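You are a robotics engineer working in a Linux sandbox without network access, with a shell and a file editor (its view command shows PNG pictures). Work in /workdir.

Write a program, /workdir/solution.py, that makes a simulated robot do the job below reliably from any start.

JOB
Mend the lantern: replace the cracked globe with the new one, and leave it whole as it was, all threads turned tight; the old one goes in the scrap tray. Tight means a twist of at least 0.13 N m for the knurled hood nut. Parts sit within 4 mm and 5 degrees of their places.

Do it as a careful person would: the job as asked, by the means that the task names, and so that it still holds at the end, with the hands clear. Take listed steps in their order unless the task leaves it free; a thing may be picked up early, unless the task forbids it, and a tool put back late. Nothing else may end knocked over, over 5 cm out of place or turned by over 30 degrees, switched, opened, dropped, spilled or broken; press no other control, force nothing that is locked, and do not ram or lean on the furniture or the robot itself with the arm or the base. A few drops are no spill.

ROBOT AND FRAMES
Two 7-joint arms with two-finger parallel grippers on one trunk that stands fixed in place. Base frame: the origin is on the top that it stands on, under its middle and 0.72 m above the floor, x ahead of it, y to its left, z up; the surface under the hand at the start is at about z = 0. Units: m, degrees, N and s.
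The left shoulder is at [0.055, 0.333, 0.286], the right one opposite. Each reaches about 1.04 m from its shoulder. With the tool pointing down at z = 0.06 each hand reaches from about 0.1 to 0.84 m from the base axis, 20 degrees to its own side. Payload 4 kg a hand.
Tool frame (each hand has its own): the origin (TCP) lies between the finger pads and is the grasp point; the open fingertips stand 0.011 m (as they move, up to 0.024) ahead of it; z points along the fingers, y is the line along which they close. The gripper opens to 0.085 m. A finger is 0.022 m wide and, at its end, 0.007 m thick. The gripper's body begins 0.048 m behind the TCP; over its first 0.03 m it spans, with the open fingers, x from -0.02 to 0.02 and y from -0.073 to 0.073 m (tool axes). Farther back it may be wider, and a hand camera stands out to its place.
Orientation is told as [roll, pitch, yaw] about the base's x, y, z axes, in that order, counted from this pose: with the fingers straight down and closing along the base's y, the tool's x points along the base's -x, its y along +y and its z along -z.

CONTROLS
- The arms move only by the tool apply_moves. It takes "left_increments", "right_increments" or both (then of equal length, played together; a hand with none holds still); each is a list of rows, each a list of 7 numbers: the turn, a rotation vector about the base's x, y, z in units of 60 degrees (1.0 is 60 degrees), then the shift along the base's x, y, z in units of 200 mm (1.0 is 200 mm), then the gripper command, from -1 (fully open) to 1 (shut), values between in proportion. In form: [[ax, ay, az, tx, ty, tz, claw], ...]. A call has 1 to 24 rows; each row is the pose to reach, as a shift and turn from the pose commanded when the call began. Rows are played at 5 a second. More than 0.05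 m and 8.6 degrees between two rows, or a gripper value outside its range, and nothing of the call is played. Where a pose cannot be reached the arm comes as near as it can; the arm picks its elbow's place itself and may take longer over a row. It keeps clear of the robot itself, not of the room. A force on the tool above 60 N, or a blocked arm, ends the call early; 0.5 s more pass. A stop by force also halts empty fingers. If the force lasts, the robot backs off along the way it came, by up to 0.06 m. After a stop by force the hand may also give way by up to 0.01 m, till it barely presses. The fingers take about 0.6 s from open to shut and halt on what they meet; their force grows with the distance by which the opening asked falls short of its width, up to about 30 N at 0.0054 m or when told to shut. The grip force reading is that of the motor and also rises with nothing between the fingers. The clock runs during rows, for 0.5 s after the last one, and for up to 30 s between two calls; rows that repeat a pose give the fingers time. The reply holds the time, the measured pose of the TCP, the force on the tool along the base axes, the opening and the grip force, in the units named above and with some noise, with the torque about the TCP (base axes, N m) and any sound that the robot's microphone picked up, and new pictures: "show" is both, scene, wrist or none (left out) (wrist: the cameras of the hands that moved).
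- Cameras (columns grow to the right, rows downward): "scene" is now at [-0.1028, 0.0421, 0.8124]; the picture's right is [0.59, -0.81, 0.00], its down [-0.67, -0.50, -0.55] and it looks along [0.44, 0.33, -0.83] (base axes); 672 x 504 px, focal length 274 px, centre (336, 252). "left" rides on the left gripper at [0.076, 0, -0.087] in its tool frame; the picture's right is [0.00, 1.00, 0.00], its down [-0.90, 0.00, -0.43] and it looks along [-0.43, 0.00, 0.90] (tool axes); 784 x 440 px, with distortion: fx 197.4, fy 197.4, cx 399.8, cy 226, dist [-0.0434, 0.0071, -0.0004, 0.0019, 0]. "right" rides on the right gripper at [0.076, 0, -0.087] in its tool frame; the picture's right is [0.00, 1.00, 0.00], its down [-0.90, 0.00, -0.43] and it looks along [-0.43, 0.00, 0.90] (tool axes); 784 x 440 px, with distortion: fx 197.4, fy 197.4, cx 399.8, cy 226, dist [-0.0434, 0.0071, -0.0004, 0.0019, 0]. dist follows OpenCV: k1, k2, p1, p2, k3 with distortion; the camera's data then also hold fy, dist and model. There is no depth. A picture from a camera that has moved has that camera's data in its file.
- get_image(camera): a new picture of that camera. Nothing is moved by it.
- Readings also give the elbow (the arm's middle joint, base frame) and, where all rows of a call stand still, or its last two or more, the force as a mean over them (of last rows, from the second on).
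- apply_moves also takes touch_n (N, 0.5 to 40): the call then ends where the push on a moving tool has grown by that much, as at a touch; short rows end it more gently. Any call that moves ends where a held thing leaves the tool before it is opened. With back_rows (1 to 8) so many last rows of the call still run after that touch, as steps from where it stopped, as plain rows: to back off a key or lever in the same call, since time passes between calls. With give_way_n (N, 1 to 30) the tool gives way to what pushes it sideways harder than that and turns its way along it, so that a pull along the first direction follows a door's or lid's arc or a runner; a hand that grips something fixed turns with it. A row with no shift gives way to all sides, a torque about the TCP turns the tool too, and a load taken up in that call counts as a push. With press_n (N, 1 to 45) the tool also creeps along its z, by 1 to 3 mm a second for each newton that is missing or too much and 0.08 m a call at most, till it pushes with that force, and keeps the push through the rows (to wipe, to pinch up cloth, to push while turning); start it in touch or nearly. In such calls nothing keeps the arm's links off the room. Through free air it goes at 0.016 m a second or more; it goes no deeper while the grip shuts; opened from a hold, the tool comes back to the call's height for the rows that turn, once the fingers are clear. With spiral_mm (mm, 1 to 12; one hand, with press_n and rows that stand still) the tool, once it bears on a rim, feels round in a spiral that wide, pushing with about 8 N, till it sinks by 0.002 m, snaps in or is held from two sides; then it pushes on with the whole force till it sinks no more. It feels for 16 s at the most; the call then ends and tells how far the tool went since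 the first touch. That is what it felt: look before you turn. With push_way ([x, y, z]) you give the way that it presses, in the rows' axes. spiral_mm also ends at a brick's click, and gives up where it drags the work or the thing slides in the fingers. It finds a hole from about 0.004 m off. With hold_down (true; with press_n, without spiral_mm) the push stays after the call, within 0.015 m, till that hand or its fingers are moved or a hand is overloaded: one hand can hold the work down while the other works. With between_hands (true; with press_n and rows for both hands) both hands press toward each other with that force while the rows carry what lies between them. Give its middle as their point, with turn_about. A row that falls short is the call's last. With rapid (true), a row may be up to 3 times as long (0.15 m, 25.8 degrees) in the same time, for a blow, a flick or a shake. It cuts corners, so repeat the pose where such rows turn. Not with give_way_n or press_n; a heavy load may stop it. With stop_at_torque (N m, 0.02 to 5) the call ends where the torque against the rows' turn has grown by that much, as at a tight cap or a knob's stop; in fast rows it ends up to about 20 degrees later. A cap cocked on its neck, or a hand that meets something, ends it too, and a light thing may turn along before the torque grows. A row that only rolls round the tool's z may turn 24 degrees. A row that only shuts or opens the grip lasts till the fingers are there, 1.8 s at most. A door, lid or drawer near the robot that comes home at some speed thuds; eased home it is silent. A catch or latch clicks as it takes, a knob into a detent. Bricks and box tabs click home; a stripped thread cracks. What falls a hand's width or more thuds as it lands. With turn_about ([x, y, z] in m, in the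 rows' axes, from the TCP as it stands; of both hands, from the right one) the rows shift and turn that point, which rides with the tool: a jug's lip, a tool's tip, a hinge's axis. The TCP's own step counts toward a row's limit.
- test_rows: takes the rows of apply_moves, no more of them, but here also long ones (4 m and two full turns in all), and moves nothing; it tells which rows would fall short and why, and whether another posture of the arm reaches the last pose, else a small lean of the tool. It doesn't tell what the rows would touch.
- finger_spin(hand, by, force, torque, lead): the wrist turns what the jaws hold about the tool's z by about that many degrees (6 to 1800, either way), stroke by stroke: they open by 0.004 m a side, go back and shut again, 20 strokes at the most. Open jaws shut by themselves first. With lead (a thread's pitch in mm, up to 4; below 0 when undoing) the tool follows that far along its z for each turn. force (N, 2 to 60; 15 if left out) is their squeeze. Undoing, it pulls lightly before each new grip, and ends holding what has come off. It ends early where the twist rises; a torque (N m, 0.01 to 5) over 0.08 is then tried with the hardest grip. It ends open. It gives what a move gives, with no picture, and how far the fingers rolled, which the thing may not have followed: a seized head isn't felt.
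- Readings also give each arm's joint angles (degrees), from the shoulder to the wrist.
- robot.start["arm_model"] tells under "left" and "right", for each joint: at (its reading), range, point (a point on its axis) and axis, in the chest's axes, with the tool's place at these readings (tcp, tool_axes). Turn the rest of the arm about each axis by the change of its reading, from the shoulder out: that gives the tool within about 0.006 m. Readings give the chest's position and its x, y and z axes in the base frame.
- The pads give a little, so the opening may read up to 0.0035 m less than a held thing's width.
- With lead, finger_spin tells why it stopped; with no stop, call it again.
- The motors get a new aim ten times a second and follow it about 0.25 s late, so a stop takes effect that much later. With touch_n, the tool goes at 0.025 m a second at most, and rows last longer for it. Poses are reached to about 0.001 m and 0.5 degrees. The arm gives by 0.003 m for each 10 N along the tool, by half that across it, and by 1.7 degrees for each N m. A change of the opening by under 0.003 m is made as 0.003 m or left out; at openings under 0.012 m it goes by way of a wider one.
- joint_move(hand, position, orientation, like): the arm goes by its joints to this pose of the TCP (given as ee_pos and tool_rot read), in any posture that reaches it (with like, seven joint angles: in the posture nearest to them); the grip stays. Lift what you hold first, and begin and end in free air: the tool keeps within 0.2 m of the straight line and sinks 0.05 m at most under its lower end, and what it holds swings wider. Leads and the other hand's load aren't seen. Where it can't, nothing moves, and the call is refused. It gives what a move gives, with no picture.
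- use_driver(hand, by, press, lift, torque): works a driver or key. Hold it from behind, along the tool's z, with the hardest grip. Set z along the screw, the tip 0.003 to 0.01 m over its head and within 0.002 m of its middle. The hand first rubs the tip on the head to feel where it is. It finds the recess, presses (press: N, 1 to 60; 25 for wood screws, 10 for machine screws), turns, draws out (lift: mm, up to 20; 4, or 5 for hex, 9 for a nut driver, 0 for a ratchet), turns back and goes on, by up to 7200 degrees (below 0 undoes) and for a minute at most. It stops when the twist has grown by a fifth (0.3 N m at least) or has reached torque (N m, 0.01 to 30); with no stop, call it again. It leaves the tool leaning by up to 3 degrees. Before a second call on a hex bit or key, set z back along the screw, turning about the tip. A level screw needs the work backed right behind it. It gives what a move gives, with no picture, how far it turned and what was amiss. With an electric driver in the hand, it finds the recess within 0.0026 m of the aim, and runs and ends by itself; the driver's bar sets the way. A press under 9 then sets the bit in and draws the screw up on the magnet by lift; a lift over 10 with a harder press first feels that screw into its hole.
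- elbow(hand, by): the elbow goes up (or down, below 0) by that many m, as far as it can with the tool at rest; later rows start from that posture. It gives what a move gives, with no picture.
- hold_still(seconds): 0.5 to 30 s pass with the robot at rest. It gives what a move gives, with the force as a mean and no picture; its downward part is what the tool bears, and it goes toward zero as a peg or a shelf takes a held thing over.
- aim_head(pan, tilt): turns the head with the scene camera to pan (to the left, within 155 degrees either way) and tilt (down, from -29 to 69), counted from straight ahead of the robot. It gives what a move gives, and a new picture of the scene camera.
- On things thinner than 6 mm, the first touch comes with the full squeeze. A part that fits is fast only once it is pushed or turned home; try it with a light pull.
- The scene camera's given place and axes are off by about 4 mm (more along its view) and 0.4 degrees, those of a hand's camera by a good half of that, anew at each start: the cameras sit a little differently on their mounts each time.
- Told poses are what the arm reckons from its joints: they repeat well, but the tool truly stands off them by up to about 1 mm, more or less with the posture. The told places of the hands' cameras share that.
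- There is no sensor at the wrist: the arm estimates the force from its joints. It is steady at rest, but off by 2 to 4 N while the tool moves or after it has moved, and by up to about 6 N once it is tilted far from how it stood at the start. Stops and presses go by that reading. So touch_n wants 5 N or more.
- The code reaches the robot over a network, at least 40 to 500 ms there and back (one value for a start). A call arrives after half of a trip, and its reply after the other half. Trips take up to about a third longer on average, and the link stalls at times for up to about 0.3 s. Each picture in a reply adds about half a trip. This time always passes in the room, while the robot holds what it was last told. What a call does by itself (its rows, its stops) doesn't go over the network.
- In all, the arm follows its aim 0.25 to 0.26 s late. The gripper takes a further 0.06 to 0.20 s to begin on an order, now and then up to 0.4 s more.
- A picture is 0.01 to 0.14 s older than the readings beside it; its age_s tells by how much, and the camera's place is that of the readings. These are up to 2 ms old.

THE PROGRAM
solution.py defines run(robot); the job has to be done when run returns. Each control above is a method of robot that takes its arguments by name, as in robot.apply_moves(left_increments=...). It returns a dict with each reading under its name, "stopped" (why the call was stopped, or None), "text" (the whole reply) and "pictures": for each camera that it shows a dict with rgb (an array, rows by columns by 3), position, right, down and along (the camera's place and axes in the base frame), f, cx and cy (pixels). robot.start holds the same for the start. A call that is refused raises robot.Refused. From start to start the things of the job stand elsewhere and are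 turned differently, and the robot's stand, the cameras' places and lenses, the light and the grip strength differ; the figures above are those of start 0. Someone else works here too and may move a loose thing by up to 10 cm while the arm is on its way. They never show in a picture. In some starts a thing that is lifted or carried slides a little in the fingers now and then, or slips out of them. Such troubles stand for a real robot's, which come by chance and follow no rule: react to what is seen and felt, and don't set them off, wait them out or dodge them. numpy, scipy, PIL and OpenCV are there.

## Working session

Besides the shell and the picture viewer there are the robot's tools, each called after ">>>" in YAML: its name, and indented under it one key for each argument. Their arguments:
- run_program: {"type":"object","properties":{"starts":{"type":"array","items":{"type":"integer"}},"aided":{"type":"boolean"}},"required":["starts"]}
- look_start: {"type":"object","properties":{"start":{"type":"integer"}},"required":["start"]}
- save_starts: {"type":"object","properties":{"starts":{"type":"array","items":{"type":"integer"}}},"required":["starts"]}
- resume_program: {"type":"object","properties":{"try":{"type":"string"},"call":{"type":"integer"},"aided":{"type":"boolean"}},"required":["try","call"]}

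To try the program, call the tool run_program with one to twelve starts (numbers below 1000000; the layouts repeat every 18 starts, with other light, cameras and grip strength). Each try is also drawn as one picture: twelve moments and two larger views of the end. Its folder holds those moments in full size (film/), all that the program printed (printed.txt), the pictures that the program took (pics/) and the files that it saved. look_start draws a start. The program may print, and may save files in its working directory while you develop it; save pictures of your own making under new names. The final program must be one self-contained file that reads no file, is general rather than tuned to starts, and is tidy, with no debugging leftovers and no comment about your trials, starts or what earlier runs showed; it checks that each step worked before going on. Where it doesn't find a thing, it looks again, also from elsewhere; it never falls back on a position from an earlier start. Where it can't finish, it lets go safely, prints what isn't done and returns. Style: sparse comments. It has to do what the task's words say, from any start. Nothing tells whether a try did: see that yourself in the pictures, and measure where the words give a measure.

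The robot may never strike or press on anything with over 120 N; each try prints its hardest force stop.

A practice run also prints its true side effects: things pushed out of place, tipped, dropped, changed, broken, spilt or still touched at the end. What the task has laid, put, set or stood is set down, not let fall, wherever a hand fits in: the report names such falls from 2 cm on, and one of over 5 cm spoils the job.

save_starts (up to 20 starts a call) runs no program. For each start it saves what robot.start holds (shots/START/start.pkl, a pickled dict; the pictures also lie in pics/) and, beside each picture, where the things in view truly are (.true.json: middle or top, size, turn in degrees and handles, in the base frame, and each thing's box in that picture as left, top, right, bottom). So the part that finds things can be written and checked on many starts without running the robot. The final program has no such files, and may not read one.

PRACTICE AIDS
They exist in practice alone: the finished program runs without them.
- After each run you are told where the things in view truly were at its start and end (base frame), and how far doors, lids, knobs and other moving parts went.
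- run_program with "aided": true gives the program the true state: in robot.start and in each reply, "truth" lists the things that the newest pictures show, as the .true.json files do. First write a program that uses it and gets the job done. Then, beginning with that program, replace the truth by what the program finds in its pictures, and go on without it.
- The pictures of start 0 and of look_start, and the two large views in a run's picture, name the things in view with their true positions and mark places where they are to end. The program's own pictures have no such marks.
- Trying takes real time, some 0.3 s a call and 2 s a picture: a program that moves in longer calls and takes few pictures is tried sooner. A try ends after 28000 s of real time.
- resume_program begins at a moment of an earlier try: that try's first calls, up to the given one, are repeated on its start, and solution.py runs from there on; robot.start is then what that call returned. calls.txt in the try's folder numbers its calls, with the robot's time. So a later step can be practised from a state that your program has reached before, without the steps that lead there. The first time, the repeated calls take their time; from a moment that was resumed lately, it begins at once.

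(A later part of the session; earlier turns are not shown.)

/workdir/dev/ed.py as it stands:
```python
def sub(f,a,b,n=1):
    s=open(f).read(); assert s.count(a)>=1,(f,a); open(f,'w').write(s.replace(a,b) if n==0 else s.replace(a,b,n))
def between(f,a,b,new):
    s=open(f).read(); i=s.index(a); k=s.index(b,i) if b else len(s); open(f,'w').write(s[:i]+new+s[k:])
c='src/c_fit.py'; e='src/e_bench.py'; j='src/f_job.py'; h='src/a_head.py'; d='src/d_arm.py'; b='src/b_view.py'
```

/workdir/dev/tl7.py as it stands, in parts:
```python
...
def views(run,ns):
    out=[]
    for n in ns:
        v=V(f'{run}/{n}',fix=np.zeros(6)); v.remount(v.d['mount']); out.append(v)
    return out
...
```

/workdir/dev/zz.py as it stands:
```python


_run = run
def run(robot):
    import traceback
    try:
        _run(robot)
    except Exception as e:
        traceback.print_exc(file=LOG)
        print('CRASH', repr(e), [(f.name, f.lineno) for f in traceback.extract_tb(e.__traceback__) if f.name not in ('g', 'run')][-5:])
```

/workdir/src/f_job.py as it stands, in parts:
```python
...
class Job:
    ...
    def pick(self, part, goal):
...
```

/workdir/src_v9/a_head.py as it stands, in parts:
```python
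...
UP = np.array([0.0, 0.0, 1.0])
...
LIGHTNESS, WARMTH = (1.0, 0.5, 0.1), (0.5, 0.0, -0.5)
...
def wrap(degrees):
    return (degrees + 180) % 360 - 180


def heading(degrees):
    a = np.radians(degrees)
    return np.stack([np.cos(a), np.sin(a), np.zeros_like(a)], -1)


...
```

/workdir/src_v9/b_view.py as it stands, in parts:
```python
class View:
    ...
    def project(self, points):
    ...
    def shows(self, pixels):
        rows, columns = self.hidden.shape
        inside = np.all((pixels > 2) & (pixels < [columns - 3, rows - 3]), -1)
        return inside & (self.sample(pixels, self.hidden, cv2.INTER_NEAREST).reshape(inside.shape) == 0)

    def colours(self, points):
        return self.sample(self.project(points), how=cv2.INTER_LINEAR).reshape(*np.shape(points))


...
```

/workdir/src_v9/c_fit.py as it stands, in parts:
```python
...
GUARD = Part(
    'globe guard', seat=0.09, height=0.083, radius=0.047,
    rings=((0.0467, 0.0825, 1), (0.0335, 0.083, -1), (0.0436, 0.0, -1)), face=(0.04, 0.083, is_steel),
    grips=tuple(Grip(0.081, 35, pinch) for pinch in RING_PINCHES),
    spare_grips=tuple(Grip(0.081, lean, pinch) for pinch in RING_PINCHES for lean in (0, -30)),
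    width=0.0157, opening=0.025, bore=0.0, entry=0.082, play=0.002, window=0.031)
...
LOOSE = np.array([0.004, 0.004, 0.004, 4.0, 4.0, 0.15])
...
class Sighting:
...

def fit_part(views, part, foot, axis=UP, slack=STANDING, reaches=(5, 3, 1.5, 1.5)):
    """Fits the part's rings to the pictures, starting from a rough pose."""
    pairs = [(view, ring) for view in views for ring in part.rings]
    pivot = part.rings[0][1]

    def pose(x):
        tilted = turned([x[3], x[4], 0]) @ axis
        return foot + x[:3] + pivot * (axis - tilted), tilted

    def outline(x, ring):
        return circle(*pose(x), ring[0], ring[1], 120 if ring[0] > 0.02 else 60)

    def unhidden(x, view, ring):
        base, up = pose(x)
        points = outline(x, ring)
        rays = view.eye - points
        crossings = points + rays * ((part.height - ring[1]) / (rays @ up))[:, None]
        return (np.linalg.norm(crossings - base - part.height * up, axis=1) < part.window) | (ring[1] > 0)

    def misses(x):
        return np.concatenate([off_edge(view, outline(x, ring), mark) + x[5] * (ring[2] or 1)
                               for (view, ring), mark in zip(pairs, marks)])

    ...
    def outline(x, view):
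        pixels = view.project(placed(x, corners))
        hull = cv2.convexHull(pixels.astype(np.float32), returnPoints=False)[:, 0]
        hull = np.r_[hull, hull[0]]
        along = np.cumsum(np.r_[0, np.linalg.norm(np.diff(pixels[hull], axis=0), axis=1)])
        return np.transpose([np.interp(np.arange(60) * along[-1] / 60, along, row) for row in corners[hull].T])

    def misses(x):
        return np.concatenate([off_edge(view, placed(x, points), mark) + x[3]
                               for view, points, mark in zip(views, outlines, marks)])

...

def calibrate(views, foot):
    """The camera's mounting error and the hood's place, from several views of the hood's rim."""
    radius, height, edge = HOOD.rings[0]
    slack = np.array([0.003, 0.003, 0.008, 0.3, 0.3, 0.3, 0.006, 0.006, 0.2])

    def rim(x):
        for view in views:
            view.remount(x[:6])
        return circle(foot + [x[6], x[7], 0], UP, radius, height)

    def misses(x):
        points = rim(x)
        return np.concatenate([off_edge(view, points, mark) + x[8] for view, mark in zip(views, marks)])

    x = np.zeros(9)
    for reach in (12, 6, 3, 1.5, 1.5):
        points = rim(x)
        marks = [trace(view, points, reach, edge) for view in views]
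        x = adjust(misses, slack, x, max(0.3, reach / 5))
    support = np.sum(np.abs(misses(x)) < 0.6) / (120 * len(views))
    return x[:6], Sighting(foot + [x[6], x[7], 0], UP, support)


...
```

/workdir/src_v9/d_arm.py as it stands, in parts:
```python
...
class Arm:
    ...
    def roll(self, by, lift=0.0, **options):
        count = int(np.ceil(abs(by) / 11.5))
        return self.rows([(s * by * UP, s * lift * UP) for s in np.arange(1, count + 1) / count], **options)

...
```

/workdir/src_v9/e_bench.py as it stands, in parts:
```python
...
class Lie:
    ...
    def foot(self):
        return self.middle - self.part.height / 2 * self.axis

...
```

View /tmp/a.png

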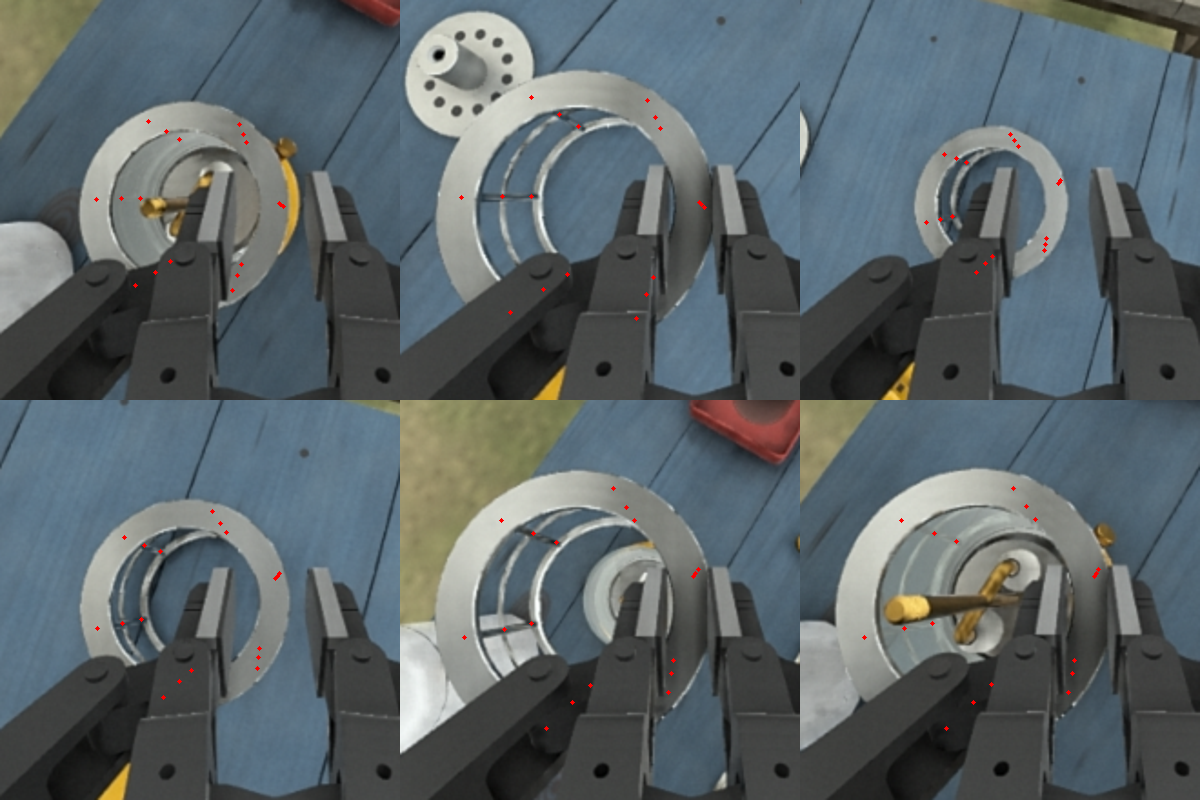

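```bash
cd /workdir && grep "T globe guard\|TROUBLE\|pick(globe guard" runs/030_start205/log.txt | cut -c1-90 | awk '{printf "%s | ", ($2=="T"? $1" z"$7" y"$9 : $0)}'; echo; python - <<'E'
exec(open('/workdir/dev/ed.py').read())
sub(c,"def calibrate(views, foot):",'''def bar_heading(view, foot, axis):
    """The heading of one of the guard's six bars. Through its top they show as thin dark lines."""
    angles, heights = np.arange(0, 360, 0.5), np.linspace(0.004, 0.06, 29)[:, None]
    points = foot + heights[..., None] * axis + 0.0445 * heading(angles)
    seen = view.shows(view.project(points)) & in_window(view, GUARD, foot, axis, points)
    light = np.where(seen, view.colours(points) @ LIGHTNESS, 0)
    darker = (np.minimum(np.roll(light, 8, 1), np.roll(light, -8, 1)) - light).clip(0, 30) * seen
    return angles[np.argmax(ndimage.gaussian_filter1d(darker.reshape(-1, 120).sum(0), 2, mode='wrap'))]


def calibrate(views, foot):''')
sub(c,'''def fit_part(views''','''def in_window(view, part, foot, axis, points):
    """Which of the points are seen through the opening on top of the part."""
    top, rays = foot + part.height * axis, view.eye - points
    crossings = points + rays * ((top - points) @ axis / (rays @ axis))[..., None]
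    return np.linalg.norm(crossings - top, axis=-1) < part.window


def fit_part(views''')
between(c,"        base, up = pose(x)\n","    def misses(x):","        return in_window(view, part, *pose(x), outline(x, ring)) | (ring[1] > 0)\n\n")
E
cat > dev/tl15.py <<'E'
import sys; sys.argv=sys.argv[:1]
exec(open('/workdir/dev/tl9.py').read())
E=[]
for run in sorted(glob.glob('/workdir/runs/0[234][0-9]_*')):
    run=run.split('/')[-1]
    if run[:3] not in ('026','028','030','031','032','040'): continue
    held=False
    for l in open(f'/workdir/runs/{run}/log.txt'):
        if ' pick(' in l: held='globe guard' in l
        m=re.match(r'#(\d+) \[\d+\] look_in_hand\(\) -> <\[(.*?)\] t(\S+) s(\S+)>',l)
        if m and held:
            try: v=views(run,[f'{int(m[1]):03d}'])[0]
            except FileNotFoundError: continue
            t=[t for t in v.d['truth'] if t['name']=='globe guard']
            if not t: continue
            s=fit_part([v],GUARD,np.array(eval(m[2]))/1e3,UP,LOOSE,(4,2,1.5))
            e=wrap(6*(bar_heading(v,s.foot,s.axis)-t[0]['yaw']))/6; E.append(e)
            if abs(e)>2: print(run,m[1],'z',round(s.foot[2],2),'e',round(e,1),'s',m[4])
print(len(E),np.percentile(E,[0,5,50,95,100]))
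E
python dev/tl15.py
```

```text
#152 z0.132] y-135.0 | #152 [351] pick(globe guard,None) -> None | #153 z0.151] y-135.0 | #154 z0.285] y-135.0 | #155 z0.091] y-119.0 | #156 z0.071] y-114.0 | #158 z0.072] y-114.0 | #159 z0.042] y-114.0 | #229 z0.042] y-114.0 | #230 z0.042] y-116.0 | #231 z0.042] y-116.0 | #240 [512] pick(globe guard,[254.3,354.5,90.0]) -> None | #241 z0.062] y-115.0 | #242 z0.07] y-115.0 | #243 z0.103] y-110.0 | #245 z0.286] y-106.0 | #247 z0.277] y-106.0 | #248 z0.224] y-106.0 | #249 z0.218] y-106.0 | #250 z0.132] y-106.0 | #252 z0.137] y-106.0 | #253 z0.132] y-106.0 | TROUBLE the hood is not where it was | 
030_start101 239 z 0.09 e -9.0 s 0.43
030_start200 243 z 0.09 e 10.0 s 0.77
030_start200 246 z 0.09 e 10.5 s 0.75
030_start204 239 z 0.09 e 12.0 s 0.69
030_start204 242 z 0.09 e 12.0 s 0.69
030_start205 251 z 0.09 e -19.5 s 0.56
030_start205 254 z 0.09 e -19.5 s 0.55
030_start207 233 z 0.09 e 11.5 s 0.60
030_start207 236 z 0.09 e 9.5 s 0.62
030_start208 289 z 0.09 e 7.5 s 0.79
030_start208 292 z 0.09 e 7.0 s 0.74
030_start73 252 z 0.09 e 18.0 s 0.73
030_start73 255 z 0.09 e 17.5 s 0.74
030_start95 237 z 0.09 e 23.0 s 0.80
030_start95 240 z 0.09 e 24.0 s 0.81
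143 [-19.5   -1.5   -0.5   10.45  24.  ]
```

```bash
cd /workdir && ls && cat mk.sh && wc -l src/* && diff -r src src_v9
```

```text
__pycache__
dev
m407.png
m415.png
mk.sh
pics
runs
shots
solution.py
solution_v5.py
solution_v7.py
solution_v8.py
src
src_v1
src_v2
src_v3
src_v4
src_v5
src_v6
src_v7
src_v8
src_v9
start0
#!/bin/bash
# mk.sh [extra files]: builds solution.py from src/ plus extras
cd /workdir; if [ $# -gt 0 ]; then cat src/*.py "$@" dev/zz.py > solution.py; else cat src/*.py > solution.py; fi; python -m py_compile solution.py && wc -l solution.py
   79 src/a_head.py
   53 src/b_view.py
  345 src/c_fit.py
  179 src/d_arm.py
  274 src/e_bench.py
  860 src/f_job.py
 1790 total
diff -r src/c_fit.py src_v9/c_fit.py
194,200d193
< def in_window(view, part, foot, axis, points):
<     """Which of the points are seen through the opening on top of the part."""
<     top, rays = foot + part.height * axis, view.eye - points
<     crossings = points + rays * ((top - points) @ axis / (rays @ axis))[..., None]
<     return np.linalg.norm(crossings - top, axis=-1) < part.window
< 
< 
214c207,211
<         return in_window(view, part, *pose(x), outline(x, ring)) | (ring[1] > 0)
---
>         base, up = pose(x)
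>         points = outline(x, ring)
>         rays = view.eye - points
>         crossings = points + rays * ((part.height - ring[1]) / (rays @ up))[:, None]
>         return (np.linalg.norm(crossings - base - part.height * up, axis=1) < part.window) | (ring[1] > 0)
292,301d288
< 
< 
< def bar_heading(view, foot, axis):
<     """The heading of one of the guard's six bars. Through its top they show as thin dark lines."""
<     angles, heights = np.arange(0, 360, 0.5), np.linspace(0.004, 0.06, 29)[:, None]
<     points = foot + heights[..., None] * axis + 0.0445 * heading(angles)
<     seen = view.shows(view.project(points)) & in_window(view, GUARD, foot, axis, points)
<     light = np.where(seen, view.colours(points) @ LIGHTNESS, 0)
<     darker = (np.minimum(np.roll(light, 8, 1), np.roll(light, -8, 1)) - light).clip(0, 30) * seen
<     return angles[np.argmax(ndimage.gaussian_filter1d(darker.reshape(-1, 120).sum(0), 2, mode='wrap'))]
```

```bash
cd /workdir && cat src/a_head.py src/b_view.py src/c_fit.py
```

```text
"""Replace the cracked globe of a storm lantern and put the lantern together again."""
from contextlib import suppress
from dataclasses import dataclass, replace
from itertools import islice

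import cv2
import numpy as np
from scipy import ndimage
from scipy.optimize import least_squares
from scipy.signal import fftconvolve
from scipy.spatial import cKDTree
from scipy.spatial.transform import Rotation

UP = np.array([0.0, 0.0, 1.0])
FINGERS_DOWN = np.diag([-1.0, 1.0, -1.0])
CAMERA_IN_TOOL = np.array([0.076, 0.0, -0.087])
FULL_OPEN = 0.085
ROD_TOP = 0.221
TRAY_FLOOR = 0.004
GLARE = 244
LIGHTNESS, WARMTH = (1.0, 0.5, 0.1), (0.5, 0.0, -0.5)


class Trouble(Exception):
    """A step that did not work."""


def unit(v):
    return v / np.linalg.norm(v, axis=-1, keepdims=True)


def dist(a, b):
    return float(np.linalg.norm(np.subtract(a[:2], b[:2])))


def dists(points, place):
    return np.linalg.norm(points[..., :2] - place[:2], axis=-1)


def wrap(degrees):
    return (degrees + 180) % 360 - 180


def heading(degrees):
    a = np.radians(degrees)
    return np.stack([np.cos(a), np.sin(a), np.zeros_like(a)], -1)


def bearing(v):
    return float(np.degrees(np.arctan2(v[1], v[0])))


def at_height(p, z):
    return np.array([p[0], p[1], z])


def turned(rotvec):
    return Rotation.from_rotvec(rotvec, degrees=True).as_matrix()


def turn_between(a, b):
    return Rotation.from_matrix(b @ a.T).as_rotvec(degrees=True)


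def attitude(yaw, lean=0.0):
    """Tool axes with the wrist leaning toward `yaw`; the camera is on the opposite side."""
    return Rotation.from_euler('yz', [lean, yaw], degrees=True).as_matrix() @ FINGERS_DOWN


def tilt_of(axis):
    return float(np.degrees(np.arccos(np.clip(axis[2], -1, 1))))


def row_counts(poses, step, turn):
    """How many rows of this length and turn it takes to get to each of the poses."""
    return np.cumsum([0] + [max(np.linalg.norm(q - p) / step, np.linalg.norm(turn_between(R, B)) / turn, 1e-6)
                            for (p, R), (q, B) in zip(poses, poses[1:])])


class View:
    """A picture and the camera that took it."""

    def __init__(self, picture, mount=np.zeros(6)):
        self.picture = picture
        self.image = cv2.GaussianBlur(picture['rgb'].astype(np.float32), (0, 0), 0.6)
        told = np.array([picture['right'], picture['down'], picture['along']]).T
        self.told_axes = Rotation.from_matrix(told).as_matrix()
        self.hidden = np.zeros(self.image.shape[:2], np.uint8)
        self.remount(mount)

    def remount(self, mount):
        self.eye = self.picture['position'] + self.told_axes @ mount[:3]
        self.axes = self.told_axes @ turned(mount[3:])

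    def project(self, points):
        pic = self.picture
        d = (np.asarray(points, float) - self.eye) @ self.axes
        depth = np.maximum(d[..., 2], 1e-4)
        x, y = np.clip(d[..., 0] / depth, -9, 9), np.clip(d[..., 1] / depth, -9, 9)
        k1, k2, p1, p2, k3 = pic.get('dist', np.zeros(5))
        r2 = x * x + y * y
        k = 1 + r2 * (k1 + r2 * (k2 + r2 * k3))
        u = x * k + 2 * p1 * x * y + p2 * (r2 + 2 * x * x)
        v = y * k + p1 * (r2 + 2 * y * y) + 2 * p2 * x * y
        return np.stack([pic['cx'] + pic['f'] * u, pic['cy'] + pic.get('fy', pic['f']) * v], -1)

    def sample(self, pixels, image=None, how=cv2.INTER_CUBIC):
        pixels = np.atleast_2d(pixels[..., 0]).astype(np.float32), np.atleast_2d(pixels[..., 1]).astype(np.float32)
        return cv2.remap(self.image if image is None else image, *pixels, how)

    def shows(self, pixels):
        rows, columns = self.hidden.shape
        inside = np.all((pixels > 2) & (pixels < [columns - 3, rows - 3]), -1)
        return inside & (self.sample(pixels, self.hidden, cv2.INTER_NEAREST).reshape(inside.shape) == 0)

    def colours(self, points):
        return self.sample(self.project(points), how=cv2.INTER_LINEAR).reshape(*np.shape(points))


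def plane(centre, half, step):
    """A level square of points; rows run along y and columns along x."""
    n = int(round(half / step))
    x, y = np.meshgrid(np.arange(-n, n + 1) * step, np.arange(-n, n + 1) * step)
    return np.asarray(centre) + np.stack([x, y, np.zeros_like(x)], -1)


def circle(foot, axis, radius, height, count=120):
    a = unit(np.cross([0.0, 1.0, 0.0], axis))
    spokes = heading(np.arange(count) * 360.0 / count)[:, :2] @ [a, np.cross(axis, a)]
    return foot + height * axis + radius * spokes


def is_bench(colours):
    red, green, blue = np.moveaxis(colours, -1, 0)
    return (blue > 1.16 * red) & (blue > 1.02 * green) & (green > red) & (blue > 40)


def is_yellow(colours):
    red, green, blue = np.moveaxis(colours, -1, 0)
    return is_brass(colours) & ((blue < 0.5 * red) | (red > GLARE)) & (green > 0.66 * red) & (red > 110)


def is_brass(colours):
    red, green, blue = np.moveaxis(colours, -1, 0)
    glaring = (red > GLARE) & (blue < 0.82 * green)
    return glaring | (blue < 0.68 * red) & (green > 0.62 * red) & (green < 0.95 * red) & (red > 50)


def is_red(colours):
    red, green, blue = np.moveaxis(colours, -1, 0)
    return (red > 1.6 * green) & (red > 1.5 * blue) & (red > 40)


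def is_steel(colours):
    return (colours.min(-1) > 0.76 * colours.max(-1)) & (colours[..., 0] > 60)


def is_lit_glass(colours):
    red, green, _ = np.moveaxis(colours, -1, 0)
    return is_steel(colours) & (red > 112) & ((green > 1.02 * red) | (red > GLARE))


def is_glass(colours):
    red, _, blue = np.moveaxis(colours, -1, 0)
    return (blue > 0.57 * red) & (blue > 40)


@dataclass(frozen=True)
class Grip:
    """The TCP stands `offset`, in tool axes, from this height on a part's axis; the tool leans against that axis."""
    height: float
    lean: float = 0.0
    offset: tuple = (0.0, 0.0, 0.0)
    turn: float = 0.0


@dataclass(frozen=True)
class Fallen:
    """How a part that has fallen over is told and taken. Its grips lean against the vertical, after their
    `turn` away from the way in which its axis points."""
    outline: tuple       # (radius, height) of the circles that bound it
    has_colour: object
    contrast: tuple      # the mix of red, green and blue in which it stands out from the bench
    turning_grip: Grip
    grips: tuple         # for moving it as it lies


@dataclass(frozen=True)
class Part:
    """A round part of the lantern. Heights count from its foot."""
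    name: str
    seat: float          # height of its foot on the lantern
    height: float
    radius: float
    rings: tuple         # (radius, height, edge); edge 1: lighter inside, -1: darker inside, 0: any change
    face: tuple          # (radius, height, colour test) of a circle on its surface
    grips: tuple
    spare_grips: tuple   # for cramped or far places on the bench
    width: float         # opening when held
    opening: float       # opening on the way in
    bore: float          # height of the opening that has to be lined up
    entry: float         # how far above its seat that opening comes into play
    play: float
    carry: float = 0.03  # height at which its foot is carried
    window: float = 1.0  # radius of the opening on top through which its lower rings are seen
    telltale: int = 0    # the ring that tells it from the part below it
    fallen: Fallen = None


def either_way(height, lean, offset=(0.0, 0.0, 0.0)):
    return Grip(height, lean, offset), Grip(height, -lean, offset)


RING_PINCHES = ((0, 0.0383, -0.0145), (0, -0.0383, -0.0145))
NUT = Part(
    'hood nut', seat=0.213, height=0.0165, radius=0.012,
    rings=((0.012, 0.0108, 1),), face=(0.006, 0.014, is_brass),
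    grips=(Grip(0.026),), spare_grips=either_way(0.0065, 25, (0, 0, -0.0243)),
    width=0.023, opening=0.045, bore=0.0, entry=0.008, play=0.001,
    fallen=Fallen(
        ((0.012, 0.0), (0.012, 0.0108), (0.006, 0.0147), (0.003, 0.0161)), is_brass, WARMTH,
        turning_grip=Grip(0.0055, 55, (0, 0, -0.0235)),
        grips=tuple(Grip(0.007, lean, (0, 0, -0.0205), turn) for lean in (0, 30, -30) for turn in (0, 90, 180, 270))))
HOOD = Part(
    'hood', seat=0.177, height=0.036, radius=0.064,
    rings=((0.064, 0.001, 0), (0.0037, 0.036, -1)), face=(0.05, 0.008, is_brass),
    grips=(Grip(0.0445),), spare_grips=either_way(0.025, 28, (0, 0, -0.021)),
    width=0.0517, opening=0.072, bore=0.035, entry=0.01, play=0.001)
BAFFLE = Part(
    'heat baffle', seat=0.173, height=0.036, radius=0.045,
    rings=((0.045, 0.003, 1), (0.0125, 0.036, 1), (0.0057, 0.036, -1)), face=(0.037, 0.004, is_steel),
    grips=(Grip(0.0415),), spare_grips=either_way(0.019, 28, (0, 0, -0.0243)),
    width=0.0239, opening=0.048, bore=0.003, entry=0.047, play=0.001, telltale=1)
GUARD = Part(
    'globe guard', seat=0.09, height=0.083, radius=0.047,
    rings=((0.0467, 0.0825, 1), (0.0335, 0.083, -1), (0.0436, 0.0, -1)), face=(0.04, 0.083, is_steel),
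    grips=tuple(Grip(0.081, 35, pinch) for pinch in RING_PINCHES),
    spare_grips=tuple(Grip(0.081, lean, pinch) for pinch in RING_PINCHES for lean in (0, -30)),
    width=0.0157, opening=0.025, bore=0.0, entry=0.082, play=0.002, window=0.031)
OLD_GLOBE = Part(
    'cracked globe', seat=0.09, height=0.078, radius=0.0405,
    rings=((0.0405, 0.078, 1), (0.0375, 0.078, -1), (0.0375, 0.0, -1)), face=(0.039, 0.078, is_glass),
    grips=either_way(0.065, 35), spare_grips=(Grip(0.065), Grip(0.065, 55)),
    width=0.08, opening=FULL_OPEN, bore=0.0, entry=0.012, play=0.002, carry=0.045,
    fallen=Fallen(
        ((0.0405, 0.0), (0.0405, 0.078)), is_lit_glass, LIGHTNESS, turning_grip=Grip(0.065, 55),
        grips=(*(Grip(0.065, lean) for lean in (0, 30, 55)), *(Grip(0.065, -lean, turn=180) for lean in (30, 45)),
               *(Grip(0.039, lean, (0, 0, -0.031), 90) for lean in (0, 30, -30, 45, -45)))))
NEW_GLOBE = replace(OLD_GLOBE, name='new globe', face=(0.02, 0.03, is_glass))
PLATE = replace(OLD_GLOBE, name='globe plate', height=0.0, rings=((0.05, 0.0, 0),), face=(0.043, 0.0, is_glass))

# How far a fit may stray: in x, y and z, in its two tilts, and in the edges' bias in pixels.
STANDING = np.array([0.004, 0.004, 0.0006, 0.05, 0.05, 0.15])
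LOOSE = np.array([0.004, 0.004, 0.004, 4.0, 4.0, 0.15])
PINNED = np.array([0.0001, 0.0001, 0.0001, 0.01, 0.01, 0.15])


@dataclass
class Sighting:
    foot: np.ndarray
    axis: np.ndarray
    support: float


def finger_reach(width):
    return 0.011 + np.sqrt(0.05715 ** 2 - (width / 2 - 0.0054) ** 2) - 0.0435


def mask_gripper(view, p, R, width):
    """Marks the pixels that the hand's own gripper hides."""
    def slab(x, y0, y1, z):
        return [[sx * x, y, z] for sx in (-1, 1) for y in (y0, y1)]

    tip, gap = finger_reach(width), width / 2
    solids = [slab(0.0115, gap - 0.0005, gap + 0.008, tip) + slab(0.0115, gap - 0.0005, gap + 0.01, tip - 0.038),
              slab(0.012, gap + 0.004, gap + 0.012, tip - 0.024) + slab(0.014, gap + 0.003, gap + 0.03, tip - 0.056),
              slab(0.02, gap + 0.001, gap + 0.013, tip - 0.04) + slab(0.02, 0.006, 0.02, -0.07),
              slab(0.014, gap + 0.015, gap + 0.031, tip - 0.052) + slab(0.016, 0.045, 0.075, -0.085),
              slab(0.018, 0.0, 0.02, -0.052) + slab(0.035, 0.0, 0.045, -0.085)]
    view.hidden = np.zeros(view.image.shape[:2], np.uint8)
    for solid in solids:
        for side in (-1, 1):
            outline = view.project(p + np.multiply(solid, [1, side, 1]) @ R.T)
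            cv2.fillConvexPoly(view.hidden, cv2.convexHull(outline.round().astype(np.int32)), 1)


def trace(view, points, reach, edge, unhidden=True, contrast=LIGHTNESS):
    """Finds the edge near a closed curve: its pixels, normals, and which are found and visible."""
    pixels = view.project(points)
    along = np.roll(pixels, -1, 0) - np.roll(pixels, 1, 0)
    normal = unit(along[:, ::-1] * [1, -1] + 1e-9)
    normal *= np.sign(np.sum(normal * (pixels - pixels.mean(0))))
    steps = np.arange(-reach - 1, reach + 1.01, 0.25)
    profile = view.sample(pixels[:, None] + steps[:, None] * normal[:, None])
    change, steps = profile[:, :-4] - profile[:, 4:], steps[2:-2]
    strength = edge * change @ contrast if edge else np.linalg.norm(change, axis=-1)
    k = np.argmax(strength * (1 - 0.3 * (steps / (reach + 1)) ** 2), 1).clip(1, len(steps) - 2)
    a, b, c = (strength[np.arange(len(k)), k + i] for i in (-1, 0, 1))
    offset = steps[k] + 0.25 * np.clip(0.5 * (a - c) / np.minimum(a - 2 * b + c, -1e-6), -1, 1)
    visible = view.shows(pixels) & unhidden
    return pixels + offset[:, None] * normal, normal, visible & (b > 4) & (np.abs(offset) < reach), visible


def off_edge(view, points, traced):
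    """By how many pixels the points lie outside a traced edge, where it was found."""
    pixels, normal, found, _ = traced
    return np.sum((view.project(points) - pixels) * normal, 1)[found]


def adjust(misses, slack, x, scale):
    """Robust least squares on pixel misses, with `slack` as the spread expected of each unknown."""
    def cost(x):
        e = misses(x)
        return np.r_[np.sign(e) * scale * np.sqrt(np.log1p((e / scale) ** 2)), 0.5 * x / slack]
    return least_squares(cost, x, x_scale=slack, max_nfev=15).x


def face_share(views, face, foot, axis):
    """How much of what is seen of a face has the right colour."""
    radius, height, has_colour = face
    points = circle(foot, axis, radius, height, 40)
    matches = np.concatenate([has_colour(view.colours(points))[view.shows(view.project(points))] for view in views])
    return matches.sum() / max(len(matches), 1)


def in_window(view, part, foot, axis, points):
    """Which of the points are seen through the opening on top of the part."""
    top, rays = foot + part.height * axis, view.eye - points
    crossings = points + rays * ((top - points) @ axis / (rays @ axis))[..., None]
    return np.linalg.norm(crossings - top, axis=-1) < part.window


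def fit_part(views, part, foot, axis=UP, slack=STANDING, reaches=(5, 3, 1.5, 1.5)):
    """Fits the part's rings to the pictures, starting from a rough pose."""
    pairs = [(view, ring) for view in views for ring in part.rings]
    pivot = part.rings[0][1]

    def pose(x):
        tilted = turned([x[3], x[4], 0]) @ axis
        return foot + x[:3] + pivot * (axis - tilted), tilted

    def outline(x, ring):
        return circle(*pose(x), ring[0], ring[1], 120 if ring[0] > 0.02 else 60)

    def unhidden(x, view, ring):
        return in_window(view, part, *pose(x), outline(x, ring)) | (ring[1] > 0)

    def misses(x):
        return np.concatenate([off_edge(view, outline(x, ring), mark) + x[5] * (ring[2] or 1)
                               for (view, ring), mark in zip(pairs, marks)])

    x = np.zeros(6)
    for reach in reaches:
        marks = [trace(view, outline(x, ring), reach, ring[2], unhidden(x, view, ring)) for view, ring in pairs]
        x = adjust(misses, slack, x, max(0.3, reach / 5))
    visible = sum(mark[3].sum() for mark in marks)
    support = np.sum(np.abs(misses(x)) < 0.6) / max(visible, 25 * len(views))
    return Sighting(*pose(x), float(support) if face_share(views, part.face, *pose(x)) > 0.6 else 0.0)


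def ring_scores(view, points, radius, step):
    """How well a ring of this radius is outlined round each of the points of a plane."""
    colours = view.colours(points)
    gx, gy = (cv2.Sobel(colours, cv2.CV_32F, *order) / 8 for order in ((1, 0), (0, 1)))
    field = np.sum((gx + 1j * gy) ** 2, -1) / (np.sum(gx ** 2 + gy ** 2, -1) + 12)
    field *= view.shows(view.project(points))
    x, y, _ = np.moveaxis(plane(np.zeros(3), radius + 3 * step, step), -1, 0)
    weight = np.exp(-0.5 * ((np.hypot(x, y) - radius) / (0.8 * step)) ** 2)
    return fftconvolve(field, weight * np.exp(-2j * np.arctan2(y, x)) / weight.sum(), 'same').real


def peaks(score, size, least):
    found = np.argwhere((score == ndimage.maximum_filter(score, size)) & (score > least))
    return sorted(map(tuple, found), key=lambda peak: -score[peak])


def search_part(views, part, near, within, step=0.0015, slack=STANDING):
    """The upright places round `near` that look most like the part, best first."""
    radius, height, _ = part.rings[0]
    points = plane(near + height * UP, within + radius + 3 * step, step)
    score = sum((ring_scores(view, points, radius, step) for view in views), np.zeros(points.shape[:2]))
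    score[dists(points, near) > within] = -np.inf
    feet = [points[peak] - height * UP for peak in peaks(score, 9, 0.15)[:6]]
    sightings = [fit_part(views, part, foot, slack=slack, reaches=(3, 1.5, 1.5)) for foot in feet]
    return sorted(sightings, key=lambda sighting: -sighting.support)


def fit_lying(views, part, place, yaw):
    """Fits the outline of a part that lies on its side, starting from a rough place and heading of its axis."""
    ahead = heading(0.0)
    corners = np.vstack([circle(-part.height / 2 * ahead, ahead, *ring, 24) for ring in part.fallen.outline])

    def placed(x, points):
        return place + [x[0], x[1], part.radius] + points @ turned((yaw + x[2]) * UP).T

    def outline(x, view):
        pixels = view.project(placed(x, corners))
        hull = cv2.convexHull(pixels.astype(np.float32), returnPoints=False)[:, 0]
        hull = np.r_[hull, hull[0]]
        along = np.cumsum(np.r_[0, np.linalg.norm(np.diff(pixels[hull], axis=0), axis=1)])
        return np.transpose([np.interp(np.arange(60) * along[-1] / 60, along, row) for row in corners[hull].T])

    def misses(x):
        return np.concatenate([off_edge(view, placed(x, points), mark) + x[3]
                               for view, points, mark in zip(views, outlines, marks)])

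    x = np.zeros(4)
    for reach in (10, 6, 3, 1.5):
        outlines = [outline(x, view) for view in views]
        marks = [trace(view, placed(x, points), reach, 1, contrast=part.fallen.contrast)
                 for view, points in zip(views, outlines)]
        x = adjust(misses, np.array([0.006, 0.006, 15.0, 0.15]), x, max(0.3, reach / 5))
    support = np.sum(np.abs(misses(x)) < 0.6) / max(sum(mark[3].sum() for mark in marks), 100)
    foot, axis = placed(x, -part.height / 2 * ahead), heading(yaw + x[2])
    core = 0.4 * part.radius, 0.4 * part.height, part.fallen.has_colour
    return Sighting(foot, axis, float(support * face_share(views, core, foot, axis)))


def shows_bore(view, foot):
    """Whether the nut that stands there has its open end up."""
    foot = fit_part([view], NUT, foot).foot
    middle, face = (view.colours(circle(foot, UP, r, NUT.height, 24))[..., 0].mean() for r in (0.0012, 0.0075))
    return middle < 0.7 * face


def bar_heading(view, foot, axis):
    """The heading of one of the guard's six bars. Through its top they show as thin dark lines."""
    angles, heights = np.arange(0, 360, 0.5), np.linspace(0.004, 0.06, 29)[:, None]
    points = foot + heights[..., None] * axis + 0.0445 * heading(angles)
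    seen = view.shows(view.project(points)) & in_window(view, GUARD, foot, axis, points)
    light = np.where(seen, view.colours(points) @ LIGHTNESS, 0)
    darker = (np.minimum(np.roll(light, 8, 1), np.roll(light, -8, 1)) - light).clip(0, 30) * seen
    return angles[np.argmax(ndimage.gaussian_filter1d(darker.reshape(-1, 120).sum(0), 2, mode='wrap'))]


def calibrate(views, foot):
    """The camera's mounting error and the hood's place, from several views of the hood's rim."""
    radius, height, edge = HOOD.rings[0]
    slack = np.array([0.003, 0.003, 0.008, 0.3, 0.3, 0.3, 0.006, 0.006, 0.2])

    def rim(x):
        for view in views:
            view.remount(x[:6])
        return circle(foot + [x[6], x[7], 0], UP, radius, height)

    def misses(x):
        points = rim(x)
        return np.concatenate([off_edge(view, points, mark) + x[8] for view, mark in zip(views, marks)])

    x = np.zeros(9)
    for reach in (12, 6, 3, 1.5, 1.5):
        points = rim(x)
        marks = [trace(view, points, reach, edge) for view in views]
        x = adjust(misses, slack, x, max(0.3, reach / 5))
    support = np.sum(np.abs(misses(x)) < 0.6) / (120 * len(views))
    return x[:6], Sighting(foot + [x[6], x[7], 0], UP, support)


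def sight_rod(view, top):
    """How far the rod's brass tip lies to the side of `top`: that direction and the distance, or None."""
    step, across = 0.0002, unit(np.cross(UP, view.eye - top))
    steps = np.arange(-70, 71) * step
    colours = view.colours(top + steps[:, None] * across - np.linspace(0.001, 0.006, 6)[:, None, None] * UP)
    brass = np.mean((colours[..., 0] - colours[..., 2]) / (colours[..., 0] + colours[..., 2] + 20), 0)
    peak = np.argmax(ndimage.uniform_filter1d(brass, 25))
    ends = []
    for way in (-1, 1):
        run = brass[peak::way][:35]
        inside = np.median(run[:10])
        level = (inside + run.min()) / 2
        k = np.argmax(run < level)
        if k == 0 or inside < 0.1 or inside - run.min() < 0.12:
            return None
        ends.append(steps[peak] + way * step * (k - (level - run[k]) / (run[k - 1] - run[k])))
    return (across[:2], np.mean(ends)) if 0.004 < ends[1] - ends[0] < 0.0085 else None
```

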